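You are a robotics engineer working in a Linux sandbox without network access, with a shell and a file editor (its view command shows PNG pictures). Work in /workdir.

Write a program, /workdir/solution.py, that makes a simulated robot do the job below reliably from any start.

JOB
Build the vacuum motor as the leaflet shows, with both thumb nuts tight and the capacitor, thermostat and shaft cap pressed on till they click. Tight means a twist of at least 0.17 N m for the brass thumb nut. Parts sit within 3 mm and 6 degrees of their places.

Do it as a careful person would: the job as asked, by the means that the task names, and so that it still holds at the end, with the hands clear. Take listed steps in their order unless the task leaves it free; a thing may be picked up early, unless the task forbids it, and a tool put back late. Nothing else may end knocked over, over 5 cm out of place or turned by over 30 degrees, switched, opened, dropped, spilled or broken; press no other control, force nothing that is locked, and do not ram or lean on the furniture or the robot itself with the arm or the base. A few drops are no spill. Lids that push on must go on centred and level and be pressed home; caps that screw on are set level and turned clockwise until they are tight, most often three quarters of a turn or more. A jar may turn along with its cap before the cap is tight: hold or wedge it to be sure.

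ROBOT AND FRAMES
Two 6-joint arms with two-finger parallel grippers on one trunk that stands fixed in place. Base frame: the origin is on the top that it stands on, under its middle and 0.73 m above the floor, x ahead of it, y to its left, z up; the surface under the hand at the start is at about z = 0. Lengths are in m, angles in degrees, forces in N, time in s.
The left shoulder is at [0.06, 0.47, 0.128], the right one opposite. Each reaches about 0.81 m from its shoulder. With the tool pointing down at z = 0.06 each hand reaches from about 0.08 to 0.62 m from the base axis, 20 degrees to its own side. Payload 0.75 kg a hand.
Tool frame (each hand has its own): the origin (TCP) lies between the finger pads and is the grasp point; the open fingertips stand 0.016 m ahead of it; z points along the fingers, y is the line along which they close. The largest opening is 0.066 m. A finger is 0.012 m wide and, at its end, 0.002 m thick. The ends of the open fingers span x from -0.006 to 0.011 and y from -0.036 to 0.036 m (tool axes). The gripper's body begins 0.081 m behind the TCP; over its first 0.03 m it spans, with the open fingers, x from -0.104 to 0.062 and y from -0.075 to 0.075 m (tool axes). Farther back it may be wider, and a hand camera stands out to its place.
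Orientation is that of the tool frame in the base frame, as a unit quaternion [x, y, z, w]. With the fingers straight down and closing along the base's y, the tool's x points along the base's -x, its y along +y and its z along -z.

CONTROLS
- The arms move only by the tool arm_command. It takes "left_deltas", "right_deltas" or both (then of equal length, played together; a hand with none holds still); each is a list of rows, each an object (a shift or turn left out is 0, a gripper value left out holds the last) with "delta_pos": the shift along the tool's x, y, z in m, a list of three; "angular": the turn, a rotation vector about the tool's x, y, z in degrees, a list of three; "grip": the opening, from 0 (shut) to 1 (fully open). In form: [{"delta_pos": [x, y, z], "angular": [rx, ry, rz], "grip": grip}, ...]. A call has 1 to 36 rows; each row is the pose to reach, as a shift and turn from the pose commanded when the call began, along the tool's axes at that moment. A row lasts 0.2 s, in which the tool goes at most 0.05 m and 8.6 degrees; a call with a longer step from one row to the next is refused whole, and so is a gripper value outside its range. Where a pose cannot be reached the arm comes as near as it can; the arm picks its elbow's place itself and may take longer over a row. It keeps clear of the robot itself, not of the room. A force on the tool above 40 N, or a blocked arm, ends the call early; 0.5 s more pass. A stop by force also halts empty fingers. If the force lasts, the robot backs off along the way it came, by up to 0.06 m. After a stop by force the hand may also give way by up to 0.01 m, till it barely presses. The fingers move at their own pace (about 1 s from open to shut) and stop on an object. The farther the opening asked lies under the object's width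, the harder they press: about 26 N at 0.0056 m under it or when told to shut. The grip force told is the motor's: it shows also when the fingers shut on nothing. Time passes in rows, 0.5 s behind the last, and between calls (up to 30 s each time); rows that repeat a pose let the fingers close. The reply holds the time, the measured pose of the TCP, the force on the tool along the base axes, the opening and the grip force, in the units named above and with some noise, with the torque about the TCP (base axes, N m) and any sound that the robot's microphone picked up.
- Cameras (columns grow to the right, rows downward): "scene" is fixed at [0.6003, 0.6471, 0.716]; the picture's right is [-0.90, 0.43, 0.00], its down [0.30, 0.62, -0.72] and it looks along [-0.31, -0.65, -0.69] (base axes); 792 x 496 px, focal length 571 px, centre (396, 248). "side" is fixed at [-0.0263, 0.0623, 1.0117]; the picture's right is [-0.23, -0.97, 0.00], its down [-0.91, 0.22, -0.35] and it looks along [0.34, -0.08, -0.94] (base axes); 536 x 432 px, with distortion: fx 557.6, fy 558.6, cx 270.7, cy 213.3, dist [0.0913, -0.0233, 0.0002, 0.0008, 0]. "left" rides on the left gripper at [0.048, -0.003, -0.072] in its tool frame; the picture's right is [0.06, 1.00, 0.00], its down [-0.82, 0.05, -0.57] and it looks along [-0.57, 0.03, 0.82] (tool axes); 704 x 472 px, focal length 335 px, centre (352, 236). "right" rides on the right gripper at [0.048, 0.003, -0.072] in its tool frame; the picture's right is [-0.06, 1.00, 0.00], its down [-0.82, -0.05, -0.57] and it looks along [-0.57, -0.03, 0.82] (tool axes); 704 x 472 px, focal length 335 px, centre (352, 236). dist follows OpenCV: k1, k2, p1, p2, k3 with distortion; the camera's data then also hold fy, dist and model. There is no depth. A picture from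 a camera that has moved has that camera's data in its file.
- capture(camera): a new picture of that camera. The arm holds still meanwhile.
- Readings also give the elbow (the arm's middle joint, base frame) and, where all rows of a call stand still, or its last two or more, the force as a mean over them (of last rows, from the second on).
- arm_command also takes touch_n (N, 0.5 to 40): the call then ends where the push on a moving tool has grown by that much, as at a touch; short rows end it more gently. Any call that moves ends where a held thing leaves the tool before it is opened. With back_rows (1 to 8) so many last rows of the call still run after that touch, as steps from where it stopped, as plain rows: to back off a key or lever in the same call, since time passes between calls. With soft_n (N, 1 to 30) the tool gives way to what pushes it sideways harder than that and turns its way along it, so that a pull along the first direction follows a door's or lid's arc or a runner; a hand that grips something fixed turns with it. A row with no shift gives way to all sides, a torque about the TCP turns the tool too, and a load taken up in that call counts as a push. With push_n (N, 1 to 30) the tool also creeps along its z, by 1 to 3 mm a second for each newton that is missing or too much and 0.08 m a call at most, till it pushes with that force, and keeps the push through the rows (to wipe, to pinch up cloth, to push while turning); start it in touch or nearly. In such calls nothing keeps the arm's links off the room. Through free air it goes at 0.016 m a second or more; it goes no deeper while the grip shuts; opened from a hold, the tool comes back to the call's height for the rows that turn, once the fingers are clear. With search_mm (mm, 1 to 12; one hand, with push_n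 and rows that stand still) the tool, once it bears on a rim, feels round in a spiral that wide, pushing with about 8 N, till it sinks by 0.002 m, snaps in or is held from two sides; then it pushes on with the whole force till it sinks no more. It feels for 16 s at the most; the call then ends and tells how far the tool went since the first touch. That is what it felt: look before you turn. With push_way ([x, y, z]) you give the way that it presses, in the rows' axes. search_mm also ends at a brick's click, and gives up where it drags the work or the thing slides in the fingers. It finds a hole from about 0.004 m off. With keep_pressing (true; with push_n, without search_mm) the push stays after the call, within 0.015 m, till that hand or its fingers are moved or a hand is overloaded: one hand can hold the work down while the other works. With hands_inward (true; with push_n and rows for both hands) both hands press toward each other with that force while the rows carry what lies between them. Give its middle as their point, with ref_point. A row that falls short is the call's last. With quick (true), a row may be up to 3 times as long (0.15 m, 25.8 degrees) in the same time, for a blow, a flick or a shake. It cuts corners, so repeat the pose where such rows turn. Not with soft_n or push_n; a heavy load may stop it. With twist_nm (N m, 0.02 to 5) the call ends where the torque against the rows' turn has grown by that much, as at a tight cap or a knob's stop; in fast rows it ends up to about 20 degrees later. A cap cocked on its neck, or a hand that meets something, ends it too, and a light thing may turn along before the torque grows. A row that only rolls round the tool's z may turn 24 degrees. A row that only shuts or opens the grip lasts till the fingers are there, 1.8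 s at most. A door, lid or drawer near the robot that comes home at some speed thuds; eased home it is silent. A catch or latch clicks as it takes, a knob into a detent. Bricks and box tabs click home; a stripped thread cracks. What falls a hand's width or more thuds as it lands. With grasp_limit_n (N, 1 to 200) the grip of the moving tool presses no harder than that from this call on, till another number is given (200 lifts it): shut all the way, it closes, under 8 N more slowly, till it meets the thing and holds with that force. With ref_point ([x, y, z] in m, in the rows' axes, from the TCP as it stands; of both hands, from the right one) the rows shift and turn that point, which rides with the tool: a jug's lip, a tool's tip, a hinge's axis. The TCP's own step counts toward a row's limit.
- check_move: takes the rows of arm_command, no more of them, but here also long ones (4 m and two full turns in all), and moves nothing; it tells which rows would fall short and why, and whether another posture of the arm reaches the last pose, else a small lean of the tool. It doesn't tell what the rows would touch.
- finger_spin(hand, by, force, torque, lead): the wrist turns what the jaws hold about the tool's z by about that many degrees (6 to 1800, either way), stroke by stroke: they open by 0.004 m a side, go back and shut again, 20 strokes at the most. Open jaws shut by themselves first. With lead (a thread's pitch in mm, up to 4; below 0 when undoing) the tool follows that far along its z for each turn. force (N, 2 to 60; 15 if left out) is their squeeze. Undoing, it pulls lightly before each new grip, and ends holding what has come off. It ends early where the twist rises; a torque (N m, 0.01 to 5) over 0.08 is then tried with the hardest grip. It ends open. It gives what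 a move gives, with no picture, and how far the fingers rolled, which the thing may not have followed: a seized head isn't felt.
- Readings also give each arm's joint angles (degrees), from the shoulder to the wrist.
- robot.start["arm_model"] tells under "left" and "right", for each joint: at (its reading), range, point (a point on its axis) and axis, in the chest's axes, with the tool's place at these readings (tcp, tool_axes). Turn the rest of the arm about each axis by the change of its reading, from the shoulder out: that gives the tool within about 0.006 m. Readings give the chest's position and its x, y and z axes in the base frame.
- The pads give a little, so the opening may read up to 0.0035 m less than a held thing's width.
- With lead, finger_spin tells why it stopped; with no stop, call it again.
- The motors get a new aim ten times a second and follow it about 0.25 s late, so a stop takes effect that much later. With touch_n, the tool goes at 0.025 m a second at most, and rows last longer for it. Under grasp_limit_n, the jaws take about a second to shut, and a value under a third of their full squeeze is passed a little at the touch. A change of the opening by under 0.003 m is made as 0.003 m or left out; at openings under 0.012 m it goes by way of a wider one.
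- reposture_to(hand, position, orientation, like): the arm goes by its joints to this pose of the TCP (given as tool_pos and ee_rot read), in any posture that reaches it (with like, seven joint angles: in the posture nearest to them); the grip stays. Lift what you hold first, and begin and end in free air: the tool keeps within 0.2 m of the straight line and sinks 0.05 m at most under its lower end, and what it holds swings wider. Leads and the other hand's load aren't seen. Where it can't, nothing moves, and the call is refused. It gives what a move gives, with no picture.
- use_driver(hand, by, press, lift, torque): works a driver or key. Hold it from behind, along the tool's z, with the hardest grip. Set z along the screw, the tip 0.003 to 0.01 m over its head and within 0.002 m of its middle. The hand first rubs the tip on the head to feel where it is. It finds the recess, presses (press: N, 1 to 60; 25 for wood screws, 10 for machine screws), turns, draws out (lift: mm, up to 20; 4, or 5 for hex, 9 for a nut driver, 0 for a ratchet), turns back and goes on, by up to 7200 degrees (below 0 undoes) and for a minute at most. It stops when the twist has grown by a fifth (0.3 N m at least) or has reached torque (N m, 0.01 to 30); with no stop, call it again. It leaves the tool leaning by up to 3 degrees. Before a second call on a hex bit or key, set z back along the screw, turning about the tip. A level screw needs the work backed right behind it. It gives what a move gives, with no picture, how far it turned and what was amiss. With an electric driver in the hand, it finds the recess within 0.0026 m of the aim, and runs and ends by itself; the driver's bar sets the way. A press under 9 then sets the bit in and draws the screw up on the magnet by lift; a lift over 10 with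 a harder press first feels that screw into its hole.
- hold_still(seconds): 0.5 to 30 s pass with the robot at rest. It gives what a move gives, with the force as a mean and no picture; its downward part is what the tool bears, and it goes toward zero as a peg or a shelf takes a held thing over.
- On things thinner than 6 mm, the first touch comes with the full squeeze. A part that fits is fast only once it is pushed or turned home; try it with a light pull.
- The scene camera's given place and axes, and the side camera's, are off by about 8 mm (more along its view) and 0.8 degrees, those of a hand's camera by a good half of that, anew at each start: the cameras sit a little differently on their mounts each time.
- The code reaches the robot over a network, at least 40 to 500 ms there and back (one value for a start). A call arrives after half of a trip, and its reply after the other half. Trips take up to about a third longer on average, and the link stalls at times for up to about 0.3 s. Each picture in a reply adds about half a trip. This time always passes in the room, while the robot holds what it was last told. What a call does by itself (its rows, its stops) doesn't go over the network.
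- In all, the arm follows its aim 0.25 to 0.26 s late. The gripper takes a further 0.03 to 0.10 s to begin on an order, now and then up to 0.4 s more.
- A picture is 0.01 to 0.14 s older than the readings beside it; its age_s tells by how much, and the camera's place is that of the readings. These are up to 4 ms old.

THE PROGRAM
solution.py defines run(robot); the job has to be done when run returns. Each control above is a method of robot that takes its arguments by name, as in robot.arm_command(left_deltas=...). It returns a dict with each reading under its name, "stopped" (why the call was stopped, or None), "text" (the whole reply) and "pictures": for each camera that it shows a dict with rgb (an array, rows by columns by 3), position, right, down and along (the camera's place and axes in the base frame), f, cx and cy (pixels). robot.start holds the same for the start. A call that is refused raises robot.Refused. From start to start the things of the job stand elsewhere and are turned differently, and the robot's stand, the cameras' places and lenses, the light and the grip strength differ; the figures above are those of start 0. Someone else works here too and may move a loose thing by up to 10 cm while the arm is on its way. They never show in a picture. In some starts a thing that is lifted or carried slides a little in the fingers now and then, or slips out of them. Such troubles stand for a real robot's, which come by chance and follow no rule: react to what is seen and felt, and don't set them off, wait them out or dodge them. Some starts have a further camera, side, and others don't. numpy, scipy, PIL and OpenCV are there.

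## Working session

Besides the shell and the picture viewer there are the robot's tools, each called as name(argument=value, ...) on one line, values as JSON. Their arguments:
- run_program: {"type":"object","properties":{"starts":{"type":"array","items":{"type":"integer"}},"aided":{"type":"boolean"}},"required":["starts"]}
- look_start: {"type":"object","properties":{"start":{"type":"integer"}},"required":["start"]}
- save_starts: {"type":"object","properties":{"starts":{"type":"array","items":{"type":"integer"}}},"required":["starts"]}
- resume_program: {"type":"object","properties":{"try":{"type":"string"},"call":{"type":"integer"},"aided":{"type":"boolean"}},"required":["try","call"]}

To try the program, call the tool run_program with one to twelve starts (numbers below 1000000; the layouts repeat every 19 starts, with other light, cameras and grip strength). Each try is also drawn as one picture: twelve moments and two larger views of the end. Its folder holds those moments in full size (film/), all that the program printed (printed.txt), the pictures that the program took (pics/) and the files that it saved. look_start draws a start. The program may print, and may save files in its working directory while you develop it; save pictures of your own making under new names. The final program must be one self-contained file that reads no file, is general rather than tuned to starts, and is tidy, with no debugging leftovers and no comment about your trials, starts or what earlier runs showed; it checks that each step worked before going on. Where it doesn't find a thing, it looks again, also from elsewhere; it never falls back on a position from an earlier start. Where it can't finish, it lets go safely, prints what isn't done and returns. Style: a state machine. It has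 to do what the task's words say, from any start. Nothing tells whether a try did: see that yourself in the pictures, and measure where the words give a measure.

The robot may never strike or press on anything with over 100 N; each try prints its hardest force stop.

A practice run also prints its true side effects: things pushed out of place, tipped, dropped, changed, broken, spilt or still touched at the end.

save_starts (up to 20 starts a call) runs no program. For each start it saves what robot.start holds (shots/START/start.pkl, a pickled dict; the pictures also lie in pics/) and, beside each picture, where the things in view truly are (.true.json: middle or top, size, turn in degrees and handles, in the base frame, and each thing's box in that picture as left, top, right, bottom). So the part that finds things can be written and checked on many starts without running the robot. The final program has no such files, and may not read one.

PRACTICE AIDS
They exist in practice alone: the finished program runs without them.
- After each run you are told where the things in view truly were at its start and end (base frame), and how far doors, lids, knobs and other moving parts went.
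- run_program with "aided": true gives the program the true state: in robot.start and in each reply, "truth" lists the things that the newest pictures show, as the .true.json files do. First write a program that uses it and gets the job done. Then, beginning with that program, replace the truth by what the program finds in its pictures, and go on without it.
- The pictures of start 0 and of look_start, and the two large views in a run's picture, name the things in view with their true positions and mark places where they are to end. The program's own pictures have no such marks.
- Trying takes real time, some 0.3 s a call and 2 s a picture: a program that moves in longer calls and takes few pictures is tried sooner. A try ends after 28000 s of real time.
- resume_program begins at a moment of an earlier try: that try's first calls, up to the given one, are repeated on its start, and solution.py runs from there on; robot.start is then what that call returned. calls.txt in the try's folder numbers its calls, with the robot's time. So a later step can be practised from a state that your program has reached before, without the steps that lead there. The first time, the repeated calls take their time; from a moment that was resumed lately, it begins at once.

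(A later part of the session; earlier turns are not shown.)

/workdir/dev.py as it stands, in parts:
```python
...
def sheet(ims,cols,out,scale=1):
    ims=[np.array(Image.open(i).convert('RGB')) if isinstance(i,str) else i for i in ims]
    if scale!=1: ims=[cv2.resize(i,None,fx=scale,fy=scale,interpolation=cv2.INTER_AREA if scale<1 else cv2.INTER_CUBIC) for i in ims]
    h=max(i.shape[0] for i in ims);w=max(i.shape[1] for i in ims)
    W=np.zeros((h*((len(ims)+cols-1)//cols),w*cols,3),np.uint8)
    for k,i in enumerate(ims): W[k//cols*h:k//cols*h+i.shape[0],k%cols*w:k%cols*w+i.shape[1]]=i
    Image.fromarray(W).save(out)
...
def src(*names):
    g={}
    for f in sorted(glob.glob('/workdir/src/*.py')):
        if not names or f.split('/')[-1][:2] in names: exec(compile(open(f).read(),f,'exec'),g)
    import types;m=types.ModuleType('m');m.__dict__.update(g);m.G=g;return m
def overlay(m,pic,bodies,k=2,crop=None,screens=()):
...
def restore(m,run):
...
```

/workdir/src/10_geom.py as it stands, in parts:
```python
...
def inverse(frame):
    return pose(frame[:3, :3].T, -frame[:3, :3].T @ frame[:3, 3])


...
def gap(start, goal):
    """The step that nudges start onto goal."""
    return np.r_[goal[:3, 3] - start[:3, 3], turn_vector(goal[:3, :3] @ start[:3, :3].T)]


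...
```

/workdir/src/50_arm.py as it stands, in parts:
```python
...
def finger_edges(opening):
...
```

run_program(starts=[2,3,4,5,6,7,8,9,10], aided=true)

```text
start 2: the program ran to its end; ended at 129 s after 64 calls; force stops 0; side effects: none; picture: runs/008_start2/film.png
truly, at the start (base frame, m): motor housing middle [0.318, 0.085, 0.092], turned -90.0 degrees; ball bearing middle [0.28, 0.214, 0.018], turned -18.0 degrees; ball bearing middle [0.374, -0.283, 0.018], turned 163.0 degrees; long steel spacer middle [0.175, 0.339, 0.016], turned -57.0 degrees; short nylon spacer middle [0.258, -0.179, 0.022], turned 114.0 degrees; long steel spacer middle [0.233, 0.31, 0.028], turned 87.0 degrees; short nylon spacer middle [0.398, -0.225, 0.022], turned 7.0 degrees; field coil middle [0.365, 0.412, 0.03], turned -96.0 degrees; armature middle [0.359, -0.046, 0.031], turned -71.0 degrees; brush plate middle [0.458, 0.3, 0.029], turned -90.0 degrees; carbon brush middle [0.345, 0.279, 0.021], turned -30.0 degrees; carbon brush middle [0.428, -0.134, 0.021], turned -139.0 degrees; end bracket middle [0.471, 0.138, 0.019], turned -107.0 degrees; cooling fan middle [0.331, -0.159, 0.024], turned 30.0 degrees; brass thumb nut middle [0.225, -0.065, 0.023], turned -51.0 degrees; brass thumb nut middle [0.484, -0.182, 0.023], turned 90.0 degrees
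truly, at the end (base frame, m): motor housing middle [0.318, 0.085, 0.092], turned -90.0 degrees; ball bearing middle [0.28, 0.214, 0.018], turned -18.0 degrees; ball bearing middle [0.374, -0.283, 0.018], turned 163.0 degrees; long steel spacer middle [0.175, 0.339, 0.016], turned -57.0 degrees; short nylon spacer middle [0.258, -0.179, 0.022], turned 114.0 degrees; long steel spacer middle [0.233, 0.31, 0.028], turned 87.0 degrees; short nylon spacer middle [0.398, -0.225, 0.022], turned 7.0 degrees; field coil middle [0.365, 0.412, 0.03], turned -96.0 degrees; armature middle [0.359, -0.046, 0.031], turned -71.0 degrees; brush plate middle [0.458, 0.3, 0.029], turned -90.0 degrees; carbon brush middle [0.345, 0.279, 0.021], turned -30.0 degrees; carbon brush middle [0.428, -0.134, 0.021], turned -139.0 degrees; end bracket middle [0.471, 0.138, 0.019], turned -107.0 degrees; cooling fan middle [0.331, -0.159, 0.024], turned 30.0 degrees; brass thumb nut middle [0.225, -0.065, 0.023], turned -51.0 degrees; brass thumb nut middle [0.484, -0.182, 0.023], turned 90.0 degrees
l 89 75 70 75 71 70 75 78
r 90 73 72 70 70 73 73 75
[-0.2 -1.  -0.1]

start 3: the program ran to its end; ended at 108 s after 62 calls; force stops 0; side effects: none; picture: runs/008_start3/film.png
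truly, at the start (base frame, m): motor housing middle [0.32, 0.09, 0.092], turned -90.0 degrees; ball bearing middle [0.314, -0.121, 0.018], turned 101.0 degrees; ball bearing middle [0.26, -0.15, 0.018], turned -99.0 degrees; long steel spacer middle [0.199, 0.258, 0.016], turned -114.0 degrees; short nylon spacer middle [0.444, -0.141, 0.022], turned -106.0 degrees; long steel spacer middle [0.215, 0.499, 0.016], turned -164.0 degrees; short nylon spacer middle [0.34, -0.269, 0.022], turned -117.0 degrees; field coil middle [0.392, 0.413, 0.03], turned 44.0 degrees; armature middle [0.344, 0.24, 0.031], turned 171.0 degrees; brush plate middle [0.463, 0.149, 0.029], turned 176.0 degrees; carbon brush middle [0.447, 0.052, 0.021], turned -121.0 degrees; carbon brush middle [0.378, -0.114, 0.021], turned 70.0 degrees; end bracket middle [0.426, -0.039, 0.019], turned -147.0 degrees; cooling fan middle [0.442, -0.214, 0.024], turned 144.0 degrees; brass thumb nut middle [0.361, -0.159, 0.023], turned -90.0 degrees; brass thumb nut middle [0.395, -0.33, 0.011], turned -110.0 degrees
truly, at the end (base frame, m): motor housing middle [0.32, 0.09, 0.092], turned -90.0 degrees; ball bearing middle [0.314, -0.121, 0.018], turned 101.0 degrees; ball bearing middle [0.26, -0.15, 0.018], turned -99.0 degrees; long steel spacer middle [0.199, 0.258, 0.016], turned -114.0 degrees; short nylon spacer middle [0.444, -0.141, 0.022], turned -106.0 degrees; long steel spacer middle [0.215, 0.499, 0.016], turned -164.0 degrees; short nylon spacer middle [0.34, -0.269, 0.022], turned -117.0 degrees; field coil middle [0.392, 0.413, 0.03], turned 44.0 degrees; armature middle [0.344, 0.24, 0.031], turned 171.0 degrees; brush plate middle [0.463, 0.149, 0.029], turned 176.0 degrees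; carbon brush middle [0.447, 0.052, 0.021], turned -121.0 degrees; carbon brush middle [0.378, -0.114, 0.021], turned 70.0 degrees; end bracket middle [0.426, -0.039, 0.019], turned -147.0 degrees; cooling fan middle [0.442, -0.214, 0.024], turned 144.0 degrees; brass thumb nut middle [0.361, -0.159, 0.023], turned -90.0 degrees; brass thumb nut middle [0.395, -0.33, 0.011], turned -110.0 degrees
l 90 74 73 76 70 74 74 79
r 91 x 75 74 75 78 74 78
[2.1 2.6 0.1]

start 4: the program ran to its end; ended at 98 s after 64 calls; force stops 0; side effects: none; picture: runs/008_start4/film.png
truly, at the start (base frame, m): motor housing middle [0.317, -0.075, 0.092], turned -89.0 degrees; ball bearing middle [0.18, 0.054, 0.006], turned 131.0 degrees; ball bearing middle [0.244, -0.296, 0.018], turned -76.0 degrees; long steel spacer middle [0.21, 0.129, 0.028], turned -87.0 degrees; short nylon spacer middle [0.288, -0.255, 0.022], turned 29.0 degrees; long steel spacer middle [0.297, 0.211, 0.028], turned -84.0 degrees; short nylon spacer middle [0.349, -0.451, 0.022], turned -30.0 degrees; field coil middle [0.466, 0.26, 0.03], turned -49.0 degrees; armature middle [0.478, 0.014, 0.031], turned 6.0 degrees; brush plate middle [0.401, 0.144, 0.029], turned 90.0 degrees; carbon brush middle [0.454, -0.098, 0.021], turned -71.0 degrees; carbon brush middle [0.332, -0.233, 0.021], turned -146.0 degrees; end bracket middle [0.468, -0.188, 0.019], turned 94.0 degrees; cooling fan middle [0.323, -0.399, 0.024], turned -95.0 degrees; brass thumb nut middle [0.488, -0.401, 0.023], turned 27.0 degrees; brass thumb nut middle [0.339, -0.313, 0.023], turned -105.0 degrees
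truly, at the end (base frame, m): motor housing middle [0.317, -0.075, 0.092], turned -89.0 degrees; ball bearing middle [0.18, 0.054, 0.006], turned 131.0 degrees; ball bearing middle [0.244, -0.296, 0.018], turned -76.0 degrees; long steel spacer middle [0.21, 0.129, 0.028], turned -87.0 degrees; short nylon spacer middle [0.288, -0.255, 0.022], turned 29.0 degrees; long steel spacer middle [0.297, 0.211, 0.028], turned -84.0 degrees; short nylon spacer middle [0.349, -0.451, 0.022], turned -30.0 degrees; field coil middle [0.466, 0.26, 0.03], turned -49.0 degrees; armature middle [0.478, 0.014, 0.031], turned 6.0 degrees; brush plate middle [0.401, 0.144, 0.029], turned 90.0 degrees; carbon brush middle [0.454, -0.098, 0.021], turned -71.0 degrees; carbon brush middle [0.332, -0.233, 0.021], turned -146.0 degrees; end bracket middle [0.468, -0.188, 0.019], turned 94.0 degrees; cooling fan middle [0.323, -0.399, 0.024], turned -95.0 degrees; brass thumb nut middle [0.488, -0.401, 0.023], turned 27.0 degrees; brass thumb nut middle [0.339, -0.313, 0.023], turned -105.0 degrees
l 89 74 73 72 68 72 73 76
r 89 71 71 71 72 74 69 76
[ 4.3  0.8 -0.3]

start 5: the program ran to its end; ended at 107 s after 64 calls; force stops 0; side effects: none; picture: runs/008_start5/film.png
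truly, at the start (base frame, m): motor housing middle [0.27, 0.04, 0.092], turned -90.0 degrees; ball bearing middle [0.348, 0.397, 0.018], turned -162.0 degrees; ball bearing middle [0.171, -0.108, 0.018], turned -121.0 degrees; long steel spacer middle [0.209, 0.418, 0.028], turned -21.0 degrees; short nylon spacer middle [0.243, 0.143, 0.022], turned 88.0 degrees; long steel spacer middle [0.129, 0.279, 0.016], turned -130.0 degrees; short nylon spacer middle [0.213, -0.124, 0.022], turned 20.0 degrees; field coil middle [0.31, 0.315, 0.03], turned -90.0 degrees; armature middle [0.4, 0.076, 0.031], turned -160.0 degrees; brush plate middle [0.41, 0.255, 0.029], turned -90.0 degrees; carbon brush middle [0.435, -0.028, 0.021], turned 99.0 degrees; carbon brush middle [0.314, -0.128, 0.021], turned -176.0 degrees; end bracket middle [0.406, -0.16, 0.019], turned 141.0 degrees; cooling fan middle [0.427, -0.273, 0.024], turned -43.0 degrees; brass thumb nut middle [0.226, -0.187, 0.023], turned 35.0 degrees; brass thumb nut middle [0.363, -0.25, 0.023], turned -10.0 degrees
truly, at the end (base frame, m): motor housing middle [0.27, 0.04, 0.092], turned -90.0 degrees; ball bearing middle [0.348, 0.397, 0.018], turned -162.0 degrees; ball bearing middle [0.171, -0.108, 0.018], turned -121.0 degrees; long steel spacer middle [0.209, 0.418, 0.028], turned -21.0 degrees; short nylon spacer middle [0.243, 0.143, 0.022], turned 88.0 degrees; long steel spacer middle [0.129, 0.279, 0.016], turned -130.0 degrees; short nylon spacer middle [0.213, -0.124, 0.022], turned 20.0 degrees; field coil middle [0.31, 0.315, 0.03], turned -90.0 degrees; armature middle [0.4, 0.076, 0.031], turned -160.0 degrees; brush plate middle [0.41, 0.255, 0.029], turned -90.0 degrees; carbon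 brush middle [0.435, -0.028, 0.021], turned 99.0 degrees; carbon brush middle [0.314, -0.128, 0.021], turned -176.0 degrees; end bracket middle [0.406, -0.16, 0.019], turned 141.0 degrees; cooling fan middle [0.427, -0.273, 0.024], turned -43.0 degrees; brass thumb nut middle [0.226, -0.187, 0.023], turned 35.0 degrees; brass thumb nut middle [0.363, -0.25, 0.023], turned -10.0 degrees
l 89 71 72 76 71 72 74 78
r 90 72 76 74 73 74 74 78
[3.4 1.3 0.3]

start 6: the program ran to its end; ended at 109 s after 64 calls; force stops 0; side effects: none; picture: runs/008_start6/film.png
truly, at the start (base frame, m): motor housing middle [0.27, 0.09, 0.092], turned -90.0 degrees; ball bearing middle [0.307, 0.337, 0.018], turned 79.0 degrees; ball bearing middle [0.206, -0.084, 0.018], turned -111.0 degrees; long steel spacer middle [0.242, 0.352, 0.028], turned -179.0 degrees; short nylon spacer middle [0.153, 0.107, 0.01], turned -14.0 degrees; long steel spacer middle [0.173, 0.317, 0.028], turned 123.0 degrees; short nylon spacer middle [0.155, -0.007, 0.01], turned -165.0 degrees; field coil middle [0.354, 0.471, 0.026], turned -4.0 degrees; armature middle [0.291, 0.225, 0.031], turned 18.0 degrees; brush plate middle [0.41, 0.305, 0.029], turned -90.0 degrees; carbon brush middle [0.424, 0.006, 0.021], turned -26.0 degrees; carbon brush middle [0.385, -0.113, 0.021], turned 178.0 degrees; end bracket middle [0.417, 0.113, 0.019], turned -82.0 degrees; cooling fan middle [0.286, -0.218, 0.024], turned -34.0 degrees; brass thumb nut middle [0.215, -0.172, 0.023], turned 87.0 degrees; brass thumb nut middle [0.371, -0.237, 0.023], turned -141.0 degrees
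truly, at the end (base frame, m): motor housing middle [0.27, 0.09, 0.092], turned -90.0 degrees; ball bearing middle [0.307, 0.337, 0.018], turned 79.0 degrees; ball bearing middle [0.206, -0.084, 0.018], turned -111.0 degrees; long steel spacer middle [0.242, 0.352, 0.028], turned -179.0 degrees; short nylon spacer middle [0.153, 0.107, 0.01], turned -14.0 degrees; long steel spacer middle [0.173, 0.317, 0.028], turned 123.0 degrees; short nylon spacer middle [0.155, -0.007, 0.01], turned -165.0 degrees; field coil middle [0.354, 0.471, 0.026], turned -4.0 degrees; armature middle [0.291, 0.225, 0.031], turned 18.0 degrees; brush plate middle [0.41, 0.305, 0.029], turned -90.0 degrees; carbon brush middle [0.424, 0.006, 0.021], turned -26.0 degrees; carbon brush middle [0.385, -0.113, 0.021], turned 178.0 degrees; end bracket middle [0.417, 0.113, 0.019], turned -82.0 degrees; cooling fan middle [0.286, -0.218, 0.024], turned -34.0 degrees; brass thumb nut middle [0.215, -0.172, 0.023], turned 87.0 degrees; brass thumb nut middle [0.371, -0.237, 0.023], turned -141.0 degrees
l 88 68 69 67 63 70 67 75
r 90 77 77 75 77 77 74 79
[ 0.9  2.2 -0.1]

start 7: the program ran to its end; ended at 98 s after 64 calls; force stops 0; side effects: none; picture: runs/008_start7/film.png
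truly, at the start (base frame, m): motor housing middle [0.27, 0.04, 0.092], turned -90.0 degrees; ball bearing middle [0.325, 0.27, 0.018], turned -177.0 degrees; ball bearing middle [0.187, -0.155, 0.018], turned -4.0 degrees; long steel spacer middle [0.125, 0.35, 0.016], turned 39.0 degrees; short nylon spacer middle [0.249, -0.172, 0.022], turned 64.0 degrees; long steel spacer middle [0.174, 0.254, 0.028], turned 173.0 degrees; short nylon spacer middle [0.194, -0.113, 0.022], turned -67.0 degrees; field coil middle [0.385, 0.404, 0.03], turned 134.0 degrees; armature middle [0.285, -0.096, 0.031], turned 96.0 degrees; brush plate middle [0.41, 0.255, 0.029], turned -90.0 degrees; carbon brush middle [0.451, 0.088, 0.021], turned -136.0 degrees; carbon brush middle [0.43, 0.0, 0.021], turned -77.0 degrees; end bracket middle [0.395, -0.121, 0.019], turned 77.0 degrees; cooling fan middle [0.392, -0.285, 0.024], turned 159.0 degrees; brass thumb nut middle [0.322, -0.284, 0.023], turned -96.0 degrees; brass thumb nut middle [0.322, -0.339, 0.023], turned -40.0 degrees
truly, at the end (base frame, m): motor housing middle [0.27, 0.04, 0.092], turned -90.0 degrees; ball bearing middle [0.325, 0.27, 0.018], turned -177.0 degrees; ball bearing middle [0.187, -0.155, 0.018], turned -4.0 degrees; long steel spacer middle [0.125, 0.35, 0.016], turned 39.0 degrees; short nylon spacer middle [0.249, -0.172, 0.022], turned 64.0 degrees; long steel spacer middle [0.174, 0.254, 0.028], turned 173.0 degrees; short nylon spacer middle [0.194, -0.113, 0.022], turned -67.0 degrees; field coil middle [0.385, 0.404, 0.03], turned 134.0 degrees; armature middle [0.285, -0.096, 0.031], turned 96.0 degrees; brush plate middle [0.41, 0.255, 0.029], turned -90.0 degrees; carbon brush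 middle [0.451, 0.088, 0.021], turned -136.0 degrees; carbon brush middle [0.43, 0.0, 0.021], turned -77.0 degrees; end bracket middle [0.395, -0.121, 0.019], turned 77.0 degrees; cooling fan middle [0.392, -0.285, 0.024], turned 159.0 degrees; brass thumb nut middle [0.322, -0.284, 0.023], turned -96.0 degrees; brass thumb nut middle [0.322, -0.339, 0.023], turned -40.0 degrees
l 73 76 67 62 69 62 66 73
r 90 73 71 73 74 77 75 79
[ 12.8 -11.2  -0.6]

start 8: the program ran to its end; ended at 98 s after 64 calls; force stops 0; side effects: none; picture: runs/008_start8/film.png
truly, at the start (base frame, m): motor housing middle [0.32, -0.01, 0.092], turned -90.0 degrees; ball bearing middle [0.206, 0.113, 0.013], turned 90.0 degrees; ball bearing middle [0.205, -0.082, 0.012], turned -47.0 degrees; long steel spacer middle [0.182, 0.215, 0.016], turned 180.0 degrees; short nylon spacer middle [0.227, -0.2, 0.022], turned -149.0 degrees; long steel spacer middle [0.241, 0.176, 0.028], turned -11.0 degrees; short nylon spacer middle [0.23, -0.245, 0.022], turned 134.0 degrees; field coil middle [0.356, 0.303, 0.03], turned 95.0 degrees; armature middle [0.371, 0.19, 0.03], turned -128.0 degrees; brush plate middle [0.46, 0.205, 0.029], turned -90.0 degrees; carbon brush middle [0.433, -0.172, 0.021], turned 179.0 degrees; carbon brush middle [0.404, -0.233, 0.021], turned -163.0 degrees; end bracket middle [0.478, -0.066, 0.019], turned -92.0 degrees; cooling fan middle [0.414, -0.348, 0.024], turned 105.0 degrees; brass thumb nut middle [0.206, 0.064, 0.012], turned 170.0 degrees; brass thumb nut middle [0.278, -0.239, 0.023], turned 54.0 degrees
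truly, at the end (base frame, m): motor housing middle [0.32, -0.01, 0.092], turned -90.0 degrees; ball bearing middle [0.206, 0.113, 0.013], turned 90.0 degrees; ball bearing middle [0.205, -0.082, 0.012], turned -47.0 degrees; long steel spacer middle [0.182, 0.215, 0.016], turned 180.0 degrees; short nylon spacer middle [0.227, -0.2, 0.022], turned -149.0 degrees; long steel spacer middle [0.241, 0.176, 0.028], turned -11.0 degrees; short nylon spacer middle [0.23, -0.245, 0.022], turned 134.0 degrees; field coil middle [0.356, 0.303, 0.03], turned 95.0 degrees; armature middle [0.371, 0.19, 0.03], turned -128.0 degrees; brush plate middle [0.46, 0.205, 0.029], turned -90.0 degrees; carbon brush middle [0.433, -0.172, 0.021], turned 179.0 degrees; carbon brush middle [0.404, -0.233, 0.021], turned -163.0 degrees; end bracket middle [0.478, -0.066, 0.019], turned -92.0 degrees; cooling fan middle [0.414, -0.348, 0.024], turned 105.0 degrees; brass thumb nut middle [0.206, 0.064, 0.012], turned 170.0 degrees; brass thumb nut middle [0.278, -0.239, 0.023], turned 54.0 degrees
l 90 76 74 76 73 75 76 77
r 88 66 64 69 67 69 69 74
[ 0.7 -1.7  0.2]

start 9: the program ran to its end; ended at 120 s after 62 calls; force stops 0; side effects: none; picture: runs/008_start9/film.png
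truly, at the start (base frame, m): motor housing middle [0.32, 0.09, 0.092], turned -90.0 degrees; ball bearing middle [0.289, 0.218, 0.018], turned 167.0 degrees; ball bearing middle [0.203, 0.098, 0.012], turned -110.0 degrees; long steel spacer middle [0.185, 0.27, 0.016], turned 33.0 degrees; short nylon spacer middle [0.247, -0.05, 0.022], turned 12.0 degrees; long steel spacer middle [0.25, 0.408, 0.028], turned -87.0 degrees; short nylon spacer middle [0.375, -0.183, 0.022], turned -8.0 degrees; field coil middle [0.385, 0.451, 0.03], turned -58.0 degrees; armature middle [0.49, 0.196, 0.031], turned 164.0 degrees; brush plate middle [0.46, 0.305, 0.029], turned -90.0 degrees; carbon brush middle [0.464, 0.103, 0.021], turned -150.0 degrees; carbon brush middle [0.495, -0.117, 0.021], turned 170.0 degrees; end bracket middle [0.46, -0.008, 0.019], turned 92.0 degrees; cooling fan middle [0.44, -0.154, 0.024], turned -178.0 degrees; brass thumb nut middle [0.236, -0.085, 0.023], turned 90.0 degrees; brass thumb nut middle [0.419, -0.269, 0.023], turned -125.0 degrees
truly, at the end (base frame, m): motor housing middle [0.32, 0.09, 0.092], turned -90.0 degrees; ball bearing middle [0.289, 0.218, 0.018], turned 167.0 degrees; ball bearing middle [0.203, 0.098, 0.012], turned -110.0 degrees; long steel spacer middle [0.185, 0.27, 0.016], turned 33.0 degrees; short nylon spacer middle [0.247, -0.05, 0.022], turned 12.0 degrees; long steel spacer middle [0.25, 0.408, 0.028], turned -87.0 degrees; short nylon spacer middle [0.375, -0.183, 0.022], turned -8.0 degrees; field coil middle [0.385, 0.451, 0.03], turned -58.0 degrees; armature middle [0.49, 0.196, 0.031], turned 164.0 degrees; brush plate middle [0.46, 0.305, 0.029], turned -90.0 degrees; carbon brush middle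 [0.464, 0.103, 0.021], turned -150.0 degrees; carbon brush middle [0.495, -0.117, 0.021], turned 170.0 degrees; end bracket middle [0.46, -0.008, 0.019], turned 92.0 degrees; cooling fan middle [0.44, -0.154, 0.024], turned -178.0 degrees; brass thumb nut middle [0.236, -0.085, 0.023], turned 90.0 degrees; brass thumb nut middle [0.419, -0.269, 0.023], turned -125.0 degrees
l 90 74 73 77 71 73 75 77
r 90 x 75 74 75 77 75 79
[1.5 3.5 0.5]

start 10: the program ran to its end; ended at 115 s after 64 calls; force stops 0; side effects: none; picture: runs/008_start10/film.png
truly, at the start (base frame, m): motor housing middle [0.298, 0.053, 0.092], turned -90.0 degrees; ball bearing middle [0.191, 0.174, 0.018], turned 11.0 degrees; ball bearing middle [0.18, -0.172, 0.018], turned 92.0 degrees; long steel spacer middle [0.24, 0.204, 0.028], turned -155.0 degrees; short nylon spacer middle [0.349, -0.271, 0.022], turned -31.0 degrees; long steel spacer middle [0.149, 0.278, 0.008], turned -90.0 degrees; short nylon spacer middle [0.222, -0.158, 0.022], turned 138.0 degrees; field coil middle [0.313, 0.357, 0.03], turned -93.0 degrees; armature middle [0.322, 0.249, 0.031], turned 61.0 degrees; brush plate middle [0.41, 0.255, 0.029], turned -90.0 degrees; carbon brush middle [0.349, -0.17, 0.021], turned 151.0 degrees; carbon brush middle [0.333, -0.062, 0.021], turned -158.0 degrees; end bracket middle [0.425, -0.045, 0.019], turned -105.0 degrees; cooling fan middle [0.444, -0.211, 0.024], turned -98.0 degrees; brass thumb nut middle [0.411, -0.294, 0.023], turned -9.0 degrees; brass thumb nut middle [0.195, -0.228, 0.023], turned 121.0 degrees
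truly, at the end (base frame, m): motor housing middle [0.298, 0.053, 0.092], turned -90.0 degrees; ball bearing middle [0.191, 0.174, 0.018], turned 11.0 degrees; ball bearing middle [0.18, -0.172, 0.018], turned 92.0 degrees; long steel spacer middle [0.24, 0.204, 0.028], turned -155.0 degrees; short nylon spacer middle [0.349, -0.271, 0.022], turned -31.0 degrees; long steel spacer middle [0.149, 0.278, 0.008], turned -90.0 degrees; short nylon spacer middle [0.222, -0.158, 0.022], turned 138.0 degrees; field coil middle [0.313, 0.357, 0.03], turned -93.0 degrees; armature middle [0.322, 0.249, 0.031], turned 61.0 degrees; brush plate middle [0.41, 0.255, 0.029], turned -90.0 degrees; carbon brush middle [0.349, -0.17, 0.021], turned 151.0 degrees; carbon brush middle [0.333, -0.062, 0.021], turned -158.0 degrees; end bracket middle [0.425, -0.045, 0.019], turned -105.0 degrees; cooling fan middle [0.444, -0.211, 0.024], turned -98.0 degrees; brass thumb nut middle [0.411, -0.294, 0.023], turned -9.0 degrees; brass thumb nut middle [0.195, -0.228, 0.023], turned 121.0 degrees
l 90 75 72 77 71 75 74 78
r 92 79 79 78 78 80 78 80
[-4.4  0.2  0.6]
```

run_program(starts=[11,12,13,14,15,16,17,18], aided=true)

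```text
start 11: the program ran to its end; ended at 115 s after 64 calls; force stops 0; side effects: none; picture: runs/009_start11/film.png
truly, at the start (base frame, m): motor housing middle [0.27, 0.04, 0.092], turned -90.0 degrees; ball bearing middle [0.158, 0.048, 0.013], turned 121.0 degrees; ball bearing middle [0.17, -0.179, 0.018], turned -17.0 degrees; long steel spacer middle [0.119, 0.23, 0.016], turned -35.0 degrees; short nylon spacer middle [0.337, -0.284, 0.022], turned 54.0 degrees; long steel spacer middle [0.279, 0.429, 0.016], turned -170.0 degrees; short nylon spacer middle [0.215, -0.152, 0.022], turned 176.0 degrees; field coil middle [0.389, 0.41, 0.03], turned -27.0 degrees; armature middle [0.421, 0.039, 0.03], turned 18.0 degrees; brush plate middle [0.416, 0.264, 0.029], turned 92.0 degrees; carbon brush middle [0.331, -0.115, 0.021], turned 14.0 degrees; carbon brush middle [0.449, -0.085, 0.021], turned -42.0 degrees; end bracket middle [0.385, -0.11, 0.019], turned -90.0 degrees; cooling fan middle [0.366, -0.208, 0.024], turned 12.0 degrees; brass thumb nut middle [0.215, -0.198, 0.023], turned 175.0 degrees; brass thumb nut middle [0.401, -0.281, 0.023], turned 168.0 degrees
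truly, at the end (base frame, m): motor housing middle [0.27, 0.04, 0.092], turned -90.0 degrees; ball bearing middle [0.158, 0.048, 0.013], turned 121.0 degrees; ball bearing middle [0.17, -0.179, 0.018], turned -17.0 degrees; long steel spacer middle [0.119, 0.23, 0.016], turned -35.0 degrees; short nylon spacer middle [0.337, -0.284, 0.022], turned 54.0 degrees; long steel spacer middle [0.279, 0.429, 0.016], turned -170.0 degrees; short nylon spacer middle [0.215, -0.152, 0.022], turned 176.0 degrees; field coil middle [0.389, 0.41, 0.03], turned -27.0 degrees; armature middle [0.421, 0.039, 0.03], turned 18.0 degrees; brush plate middle [0.416, 0.264, 0.029], turned 92.0 degrees; carbon brush middle [0.331, -0.115, 0.021], turned 14.0 degrees; carbon brush middle [0.449, -0.085, 0.021], turned -42.0 degrees; end bracket middle [0.385, -0.11, 0.019], turned -90.0 degrees; cooling fan middle [0.366, -0.208, 0.024], turned 12.0 degrees; brass thumb nut middle [0.215, -0.198, 0.023], turned 175.0 degrees; brass thumb nut middle [0.401, -0.281, 0.023], turned 168.0 degrees
l 86 74 73 74 70 72 74 78
r 91 78 77 76 75 77 75 80
[-0.9  1.   0. ]

start 12: the program ran to its end; ended at 124 s after 64 calls; force stops 0; side effects: none; picture: runs/009_start12/film.png
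truly, at the start (base frame, m): motor housing middle [0.32, -0.01, 0.092], turned -90.0 degrees; ball bearing middle [0.193, -0.014, 0.006], turned -62.0 degrees; ball bearing middle [0.208, -0.139, 0.013], turned 110.0 degrees; long steel spacer middle [0.246, 0.253, 0.028], turned 127.0 degrees; short nylon spacer middle [0.329, -0.404, 0.01], turned 86.0 degrees; long steel spacer middle [0.192, 0.364, 0.016], turned 12.0 degrees; short nylon spacer middle [0.496, -0.313, 0.022], turned 179.0 degrees; field coil middle [0.448, 0.326, 0.03], turned 163.0 degrees; armature middle [0.456, 0.011, 0.031], turned -169.0 degrees; brush plate middle [0.451, 0.174, 0.029], turned -97.0 degrees; carbon brush middle [0.318, 0.19, 0.021], turned 124.0 degrees; carbon brush middle [0.378, -0.227, 0.021], turned -9.0 degrees; end bracket middle [0.468, -0.125, 0.019], turned 92.0 degrees; cooling fan middle [0.402, -0.4, 0.02], turned 173.0 degrees; brass thumb nut middle [0.476, -0.268, 0.023], turned 161.0 degrees; brass thumb nut middle [0.376, -0.288, 0.023], turned -132.0 degrees
truly, at the end (base frame, m): motor housing middle [0.32, -0.01, 0.092], turned -90.0 degrees; ball bearing middle [0.193, -0.014, 0.006], turned -62.0 degrees; ball bearing middle [0.208, -0.139, 0.013], turned 110.0 degrees; long steel spacer middle [0.246, 0.253, 0.028], turned 127.0 degrees; short nylon spacer middle [0.329, -0.404, 0.01], turned 86.0 degrees; long steel spacer middle [0.192, 0.364, 0.016], turned 12.0 degrees; short nylon spacer middle [0.496, -0.313, 0.022], turned 179.0 degrees; field coil middle [0.448, 0.326, 0.03], turned 163.0 degrees; armature middle [0.456, 0.011, 0.031], turned -169.0 degrees; brush plate middle [0.451, 0.174, 0.029], turned -97.0 degrees; carbon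 brush middle [0.318, 0.19, 0.021], turned 124.0 degrees; carbon brush middle [0.378, -0.227, 0.021], turned -9.0 degrees; end bracket middle [0.468, -0.125, 0.019], turned 92.0 degrees; cooling fan middle [0.402, -0.4, 0.02], turned 173.0 degrees; brass thumb nut middle [0.476, -0.268, 0.023], turned 161.0 degrees; brass thumb nut middle [0.376, -0.288, 0.023], turned -132.0 degrees
l 89 72 69 73 66 70 72 75
r 90 60 56 55 59 58 57 57
[ 6.2 -0.7  1.3]

start 13: the program ran to its end; ended at 120 s after 64 calls; force stops 0; side effects: none; picture: runs/009_start13/film.png
truly, at the start (base frame, m): motor housing middle [0.27, 0.04, 0.092], turned -90.0 degrees; ball bearing middle [0.156, 0.128, 0.013], turned -24.0 degrees; ball bearing middle [0.258, 0.15, 0.018], turned -54.0 degrees; long steel spacer middle [0.219, 0.43, 0.016], turned 118.0 degrees; short nylon spacer middle [0.344, -0.208, 0.022], turned 139.0 degrees; long steel spacer middle [0.148, 0.34, 0.016], turned -47.0 degrees; short nylon spacer middle [0.307, -0.353, 0.008], turned 176.0 degrees; field coil middle [0.431, 0.356, 0.03], turned -179.0 degrees; armature middle [0.384, 0.161, 0.03], turned -162.0 degrees; brush plate middle [0.41, 0.255, 0.029], turned -90.0 degrees; carbon brush middle [0.274, -0.179, 0.021], turned 111.0 degrees; carbon brush middle [0.355, -0.098, 0.021], turned 17.0 degrees; end bracket middle [0.425, -0.036, 0.019], turned 74.0 degrees; cooling fan middle [0.373, -0.289, 0.024], turned -163.0 degrees; brass thumb nut middle [0.119, -0.102, 0.011], turned -46.0 degrees; brass thumb nut middle [0.261, -0.137, 0.023], turned -100.0 degrees
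truly, at the end (base frame, m): motor housing middle [0.27, 0.04, 0.092], turned -90.0 degrees; ball bearing middle [0.156, 0.128, 0.013], turned -24.0 degrees; ball bearing middle [0.258, 0.15, 0.018], turned -54.0 degrees; long steel spacer middle [0.219, 0.43, 0.016], turned 118.0 degrees; short nylon spacer middle [0.344, -0.208, 0.022], turned 139.0 degrees; long steel spacer middle [0.148, 0.34, 0.016], turned -47.0 degrees; short nylon spacer middle [0.307, -0.353, 0.008], turned 176.0 degrees; field coil middle [0.431, 0.356, 0.03], turned -179.0 degrees; armature middle [0.384, 0.161, 0.03], turned -162.0 degrees; brush plate middle [0.41, 0.255, 0.029], turned -90.0 degrees; carbon brush middle [0.274, -0.179, 0.021], turned 111.0 degrees; carbon brush middle [0.355, -0.098, 0.021], turned 17.0 degrees; end bracket middle [0.425, -0.036, 0.019], turned 74.0 degrees; cooling fan middle [0.373, -0.289, 0.024], turned -163.0 degrees; brass thumb nut middle [0.119, -0.102, 0.011], turned -46.0 degrees; brass thumb nut middle [0.261, -0.137, 0.023], turned -100.0 degrees
l 86 76 75 77 73 74 76 79
r 88 69 69 68 66 68 66 72
[ 2.1 -3.3 -0.6]

start 14: the program ran to its end; ended at 100 s after 64 calls; force stops 0; side effects: none; picture: runs/009_start14/film.png
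truly, at the start (base frame, m): motor housing middle [0.32, 0.04, 0.092], turned -90.0 degrees; ball bearing middle [0.229, 0.15, 0.018], turned -40.0 degrees; ball bearing middle [0.379, -0.255, 0.018], turned 65.0 degrees; long steel spacer middle [0.219, 0.359, 0.028], turned 8.0 degrees; short nylon spacer middle [0.461, -0.258, 0.022], turned -76.0 degrees; long steel spacer middle [0.236, 0.313, 0.028], turned -78.0 degrees; short nylon spacer middle [0.245, -0.166, 0.022], turned -143.0 degrees; field coil middle [0.391, 0.439, 0.025], turned 99.0 degrees; armature middle [0.482, 0.092, 0.03], turned 139.0 degrees; brush plate middle [0.377, 0.257, 0.029], turned -136.0 degrees; carbon brush middle [0.466, 0.002, 0.021], turned -155.0 degrees; carbon brush middle [0.371, -0.175, 0.021], turned 152.0 degrees; end bracket middle [0.485, -0.16, 0.019], turned 82.0 degrees; cooling fan middle [0.321, -0.354, 0.017], turned -108.0 degrees; brass thumb nut middle [0.243, -0.083, 0.023], turned -163.0 degrees; brass thumb nut middle [0.407, -0.337, 0.023], turned -38.0 degrees
truly, at the end (base frame, m): motor housing middle [0.32, 0.04, 0.092], turned -90.0 degrees; ball bearing middle [0.229, 0.15, 0.018], turned -40.0 degrees; ball bearing middle [0.379, -0.255, 0.018], turned 65.0 degrees; long steel spacer middle [0.219, 0.359, 0.028], turned 8.0 degrees; short nylon spacer middle [0.461, -0.258, 0.022], turned -76.0 degrees; long steel spacer middle [0.236, 0.313, 0.028], turned -78.0 degrees; short nylon spacer middle [0.245, -0.166, 0.022], turned -143.0 degrees; field coil middle [0.391, 0.439, 0.025], turned 99.0 degrees; armature middle [0.482, 0.092, 0.03], turned 139.0 degrees; brush plate middle [0.377, 0.257, 0.029], turned -136.0 degrees; carbon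 brush middle [0.466, 0.002, 0.021], turned -155.0 degrees; carbon brush middle [0.371, -0.175, 0.021], turned 152.0 degrees; end bracket middle [0.485, -0.16, 0.019], turned 82.0 degrees; cooling fan middle [0.321, -0.354, 0.017], turned -108.0 degrees; brass thumb nut middle [0.243, -0.083, 0.023], turned -163.0 degrees; brass thumb nut middle [0.407, -0.337, 0.023], turned -38.0 degrees
l 90 67 68 71 64 68 69 76
r 90 72 71 70 73 73 70 73
[ 0.6 -5.7 -0.4]

start 15: the program ran to its end; ended at 105 s after 64 calls; force stops 0; side effects: none; picture: runs/009_start15/film.png
truly, at the start (base frame, m): motor housing middle [0.339, -0.004, 0.092], turned 139.0 degrees; ball bearing middle [0.174, -0.152, 0.018], turned -74.0 degrees; ball bearing middle [0.17, -0.207, 0.018], turned 110.0 degrees; long steel spacer middle [0.249, 0.303, 0.028], turned -97.0 degrees; short nylon spacer middle [0.221, -0.05, 0.022], turned -93.0 degrees; long steel spacer middle [0.193, 0.362, 0.028], turned -180.0 degrees; short nylon spacer middle [0.345, -0.291, 0.022], turned -138.0 degrees; field coil middle [0.31, 0.265, 0.03], turned -90.0 degrees; armature middle [0.274, 0.122, 0.031], turned -6.0 degrees; brush plate middle [0.41, 0.205, 0.029], turned -90.0 degrees; carbon brush middle [0.281, -0.135, 0.021], turned 42.0 degrees; carbon brush middle [0.285, -0.19, 0.021], turned -90.0 degrees; end bracket middle [0.414, -0.201, 0.019], turned 29.0 degrees; cooling fan middle [0.271, -0.375, 0.024], turned 144.0 degrees; brass thumb nut middle [0.203, 0.021, 0.023], turned -70.0 degrees; brass thumb nut middle [0.125, -0.109, 0.011], turned 179.0 degrees
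truly, at the end (base frame, m): motor housing middle [0.339, -0.004, 0.092], turned 139.0 degrees; ball bearing middle [0.174, -0.152, 0.018], turned -74.0 degrees; ball bearing middle [0.17, -0.207, 0.018], turned 110.0 degrees; long steel spacer middle [0.249, 0.303, 0.028], turned -97.0 degrees; short nylon spacer middle [0.221, -0.05, 0.022], turned -93.0 degrees; long steel spacer middle [0.193, 0.362, 0.028], turned -180.0 degrees; short nylon spacer middle [0.345, -0.291, 0.022], turned -138.0 degrees; field coil middle [0.31, 0.265, 0.03], turned -90.0 degrees; armature middle [0.274, 0.122, 0.031], turned -6.0 degrees; brush plate middle [0.41, 0.205, 0.029], turned -90.0 degrees; carbon brush middle [0.281, -0.135, 0.021], turned 42.0 degrees; carbon brush middle [0.285, -0.19, 0.021], turned -90.0 degrees; end bracket middle [0.414, -0.201, 0.019], turned 29.0 degrees; cooling fan middle [0.271, -0.375, 0.024], turned 144.0 degrees; brass thumb nut middle [0.203, 0.021, 0.023], turned -70.0 degrees; brass thumb nut middle [0.125, -0.109, 0.011], turned 179.0 degrees
l 90 72 75 74 70 75 70 76
r 92 76 77 73 77 77 74 79
[ 6.2 -2.4  0.4]

start 16: the program ran to its end; ended at 110 s after 64 calls; force stops 0; side effects: none; picture: runs/009_start16/film.png
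truly, at the start (base frame, m): motor housing middle [0.364, 0.051, 0.092], turned -177.0 degrees; ball bearing middle [0.249, -0.047, 0.018], turned -29.0 degrees; ball bearing middle [0.156, -0.015, 0.012], turned -123.0 degrees; long steel spacer middle [0.279, 0.397, 0.028], turned 59.0 degrees; short nylon spacer middle [0.24, 0.013, 0.022], turned -122.0 degrees; long steel spacer middle [0.141, 0.278, 0.016], turned -89.0 degrees; short nylon spacer middle [0.334, -0.267, 0.022], turned 173.0 degrees; field coil middle [0.31, 0.315, 0.03], turned -90.0 degrees; armature middle [0.279, 0.229, 0.031], turned -100.0 degrees; brush plate middle [0.41, 0.255, 0.029], turned -90.0 degrees; carbon brush middle [0.44, -0.071, 0.021], turned 177.0 degrees; carbon brush middle [0.316, -0.162, 0.021], turned 127.0 degrees; end bracket middle [0.385, -0.11, 0.019], turned -90.0 degrees; cooling fan middle [0.268, -0.28, 0.024], turned -163.0 degrees; brass thumb nut middle [0.374, -0.276, 0.023], turned -12.0 degrees; brass thumb nut middle [0.267, -0.335, 0.023], turned 177.0 degrees
truly, at the end (base frame, m): motor housing middle [0.364, 0.051, 0.092], turned -177.0 degrees; ball bearing middle [0.249, -0.047, 0.018], turned -29.0 degrees; ball bearing middle [0.156, -0.015, 0.012], turned -123.0 degrees; long steel spacer middle [0.279, 0.397, 0.028], turned 59.0 degrees; short nylon spacer middle [0.24, 0.013, 0.022], turned -122.0 degrees; long steel spacer middle [0.141, 0.278, 0.016], turned -89.0 degrees; short nylon spacer middle [0.334, -0.267, 0.022], turned 173.0 degrees; field coil middle [0.31, 0.315, 0.03], turned -90.0 degrees; armature middle [0.279, 0.229, 0.031], turned -100.0 degrees; brush plate middle [0.41, 0.255, 0.029], turned -90.0 degrees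; carbon brush middle [0.44, -0.071, 0.021], turned 177.0 degrees; carbon brush middle [0.316, -0.162, 0.021], turned 127.0 degrees; end bracket middle [0.385, -0.11, 0.019], turned -90.0 degrees; cooling fan middle [0.268, -0.28, 0.024], turned -163.0 degrees; brass thumb nut middle [0.374, -0.276, 0.023], turned -12.0 degrees; brass thumb nut middle [0.267, -0.335, 0.023], turned 177.0 degrees
l 90 72 78 76 70 74 75 76
r 91 52 63 60 68 65 63 62
[ 9.4 -0.2 -0.5]

start 17: the program ran to its end; ended at 99 s after 64 calls; force stops 0; side effects: none; picture: runs/009_start17/film.png
truly, at the start (base frame, m): motor housing middle [0.32, -0.01, 0.092], turned -90.0 degrees; ball bearing middle [0.354, 0.232, 0.018], turned -73.0 degrees; ball bearing middle [0.208, 0.013, 0.013], turned 95.0 degrees; long steel spacer middle [0.327, 0.363, 0.028], turned 124.0 degrees; short nylon spacer middle [0.237, -0.222, 0.022], turned 1.0 degrees; long steel spacer middle [0.265, 0.337, 0.028], turned -148.0 degrees; short nylon spacer middle [0.202, -0.116, 0.01], turned 32.0 degrees; field coil middle [0.429, 0.335, 0.03], turned -53.0 degrees; armature middle [0.324, 0.159, 0.031], turned -175.0 degrees; brush plate middle [0.46, 0.205, 0.029], turned -90.0 degrees; carbon brush middle [0.51, -0.201, 0.021], turned -174.0 degrees; carbon brush middle [0.453, -0.07, 0.021], turned 173.0 degrees; end bracket middle [0.456, 0.035, 0.019], turned -107.0 degrees; cooling fan middle [0.322, -0.386, 0.024], turned -178.0 degrees; brass thumb nut middle [0.269, -0.186, 0.023], turned -107.0 degrees; brass thumb nut middle [0.377, -0.243, 0.023], turned 133.0 degrees
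truly, at the end (base frame, m): motor housing middle [0.32, -0.01, 0.092], turned -90.0 degrees; ball bearing middle [0.354, 0.232, 0.018], turned -73.0 degrees; ball bearing middle [0.208, 0.013, 0.013], turned 95.0 degrees; long steel spacer middle [0.327, 0.363, 0.028], turned 124.0 degrees; short nylon spacer middle [0.237, -0.222, 0.022], turned 1.0 degrees; long steel spacer middle [0.265, 0.337, 0.028], turned -148.0 degrees; short nylon spacer middle [0.202, -0.116, 0.01], turned 32.0 degrees; field coil middle [0.429, 0.335, 0.03], turned -53.0 degrees; armature middle [0.324, 0.159, 0.031], turned -175.0 degrees; brush plate middle [0.46, 0.205, 0.029], turned -90.0 degrees; carbon brush middle [0.51, -0.201, 0.021], turned -174.0 degrees; carbon brush middle [0.453, -0.07, 0.021], turned 173.0 degrees; end bracket middle [0.456, 0.035, 0.019], turned -107.0 degrees; cooling fan middle [0.322, -0.386, 0.024], turned -178.0 degrees; brass thumb nut middle [0.269, -0.186, 0.023], turned -107.0 degrees; brass thumb nut middle [0.377, -0.243, 0.023], turned 133.0 degrees
l 89 74 74 75 69 73 75 76
r 89 72 70 68 69 75 70 75
[0.8 3.4 0.2]

start 18: the program ran to its end; ended at 100 s after 64 calls; force stops 0; side effects: none; picture: runs/009_start18/film.png
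truly, at the start (base frame, m): motor housing middle [0.32, 0.09, 0.092], turned -90.0 degrees; ball bearing middle [0.233, 0.23, 0.018], turned -117.0 degrees; ball bearing middle [0.381, -0.152, 0.018], turned -9.0 degrees; long steel spacer middle [0.204, 0.273, 0.016], turned -54.0 degrees; short nylon spacer middle [0.202, -0.176, 0.01], turned -2.0 degrees; long steel spacer middle [0.181, 0.33, 0.016], turned -133.0 degrees; short nylon spacer middle [0.392, -0.235, 0.022], turned -3.0 degrees; field coil middle [0.416, 0.466, 0.03], turned 126.0 degrees; armature middle [0.44, 0.068, 0.031], turned -138.0 degrees; brush plate middle [0.46, 0.305, 0.029], turned -90.0 degrees; carbon brush middle [0.331, -0.12, 0.021], turned 24.0 degrees; carbon brush middle [0.499, 0.05, 0.021], turned -12.0 degrees; end bracket middle [0.435, -0.06, 0.019], turned -90.0 degrees; cooling fan middle [0.463, -0.167, 0.024], turned -145.0 degrees; brass thumb nut middle [0.223, -0.116, 0.023], turned 67.0 degrees; brass thumb nut middle [0.324, -0.271, 0.023], turned -15.0 degrees
truly, at the end (base frame, m): motor housing middle [0.32, 0.09, 0.092], turned -90.0 degrees; ball bearing middle [0.233, 0.23, 0.018], turned -117.0 degrees; ball bearing middle [0.381, -0.152, 0.018], turned -9.0 degrees; long steel spacer middle [0.204, 0.273, 0.016], turned -54.0 degrees; short nylon spacer middle [0.202, -0.176, 0.01], turned -2.0 degrees; long steel spacer middle [0.181, 0.33, 0.016], turned -133.0 degrees; short nylon spacer middle [0.392, -0.235, 0.022], turned -3.0 degrees; field coil middle [0.416, 0.466, 0.03], turned 126.0 degrees; armature middle [0.44, 0.068, 0.031], turned -138.0 degrees; brush plate middle [0.46, 0.305, 0.029], turned -90.0 degrees; carbon brush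 middle [0.331, -0.12, 0.021], turned 24.0 degrees; carbon brush middle [0.499, 0.05, 0.021], turned -12.0 degrees; end bracket middle [0.435, -0.06, 0.019], turned -90.0 degrees; cooling fan middle [0.463, -0.167, 0.024], turned -145.0 degrees; brass thumb nut middle [0.223, -0.116, 0.023], turned 67.0 degrees; brass thumb nut middle [0.324, -0.271, 0.023], turned -15.0 degrees
l 72 50 None None 53 None None None
r 89 55 None 57 54 51 56 60
[ 2.7 -4.6  3.7]
```

```bash
cd /workdir && python3 - <<'E'
from dev import *
m=src();out=[]
for run in('008_start7','009_start18','009_start12','009_start16','009_start11'):
    sc,P=restore(m,run)
    for a in sc.arms: print(run,a.name,a.nominal_mount[:3,3]*1e3,(a.mount-a.nominal_mount)[:3,3]*1e3,np.round(np.degrees(m.gap(a.nominal_mount,a.mount)[3:]),2),[{k:v for k,v in p.data.items() if k in('f','cx','dist','age_s')} for p in P if p.arm is a][:2])
for run,i in(('008_start7',9),('009_start18',8),('009_start12',24),('009_start16',23)):
    sc,P=restore(m,run);p=P[i]
    out.append(overlay(m,p,[(sc.built,m.inverse(p.camera)@sc.housing),([(m.finger_edges(p.width),np.eye(4))],m.inverse(p.arm.mount))],1))
sheet(out,2,'v/a.png')
E
```

```text
008_start7 left [ 43.4031  -1.5979 -65.1175] [ 2.4509 -3.4687  4.2869] [ 0.03 -0.1  -0.49] [{'f': 334.9, 'cx': 352.0, 'age_s': 0.031}, {'f': 334.9, 'cx': 352.0, 'age_s': 0.024}]
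008_start7 right [ 47.2724   2.6436 -71.2111] [ 0.0273 -5.3372 -3.2656] [-0.19 -0.46  0.06] [{'f': 334.9, 'cx': 352.0, 'age_s': 0.028}, {'f': 334.9, 'cx': 352.0, 'age_s': 0.037}]
009_start18 left [ 43.3892  -3.3    -66.11  ] [ 0.2116 -3.6588  3.9885] [-0.43 -0.05 -0.14] [{'f': 334.9, 'cx': 352.0, 'age_s': 0.051}, {'f': 334.9, 'cx': 352.0, 'age_s': 0.027}]
009_start18 right [ 47.6892   2.7618 -71.2604] [-2.1361  1.8149 -0.4246] [0.11 0.26 0.37] [{'f': 334.9, 'cx': 352.0, 'age_s': 0.036}, {'f': 334.9, 'cx': 352.0, 'age_s': 0.025}]
009_start12 left [ 48.3538  -2.6496 -71.2468] [-1.3693  3.092   0.3938] [-0.16 -0.04 -0.39] [{'f': 334.9, 'cx': 352.0, 'age_s': 0.114}, {'f': 334.9, 'cx': 352.0, 'age_s': 0.12}]
009_start12 right [ 47.4336   2.4914 -71.2425] [-1.5484 -1.0323 -6.4069] [ 0.19 -0.2   0.49] [{'f': 334.9, 'cx': 352.0, 'age_s': 0.125}, {'f': 334.9, 'cx': 352.0, 'age_s': 0.111}]
009_start16 left [ 46.8998  -2.2382 -71.6288] [ 3.7938 -3.5705 -3.7064] [ 0.03  0.08 -0.32] [{'f': 334.9, 'cx': 352.0, 'age_s': 0.037}, {'f': 334.9, 'cx': 352.0, 'age_s': 0.045}]
009_start16 right [ 47.3156   2.9225 -71.1128] [-7.0557  0.543   3.813 ] [-0.07  0.1   0.43] [{'f': 334.9, 'cx': 352.0, 'age_s': 0.036}, {'f': 334.9, 'cx': 352.0, 'age_s': 0.034}]
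009_start11 left [ 46.5792  -3.6899 -71.1229] [-5.1341 -0.0676  5.9474] [-0.62 -0.34 -0.2 ] [{'f': 334.9, 'cx': 352.0, 'age_s': 0.038}, {'f': 334.9, 'cx': 352.0, 'age_s': 0.039}]
009_start11 right [ 47.4802   2.8632 -70.9132] [ 6.2555 -3.6119 -8.166 ] [ 0.19 -0.49  0.02] [{'f': 334.9, 'cx': 352.0, 'age_s': 0.032}, {'f': 334.9, 'cx': 352.0, 'age_s': 0.027}]
```

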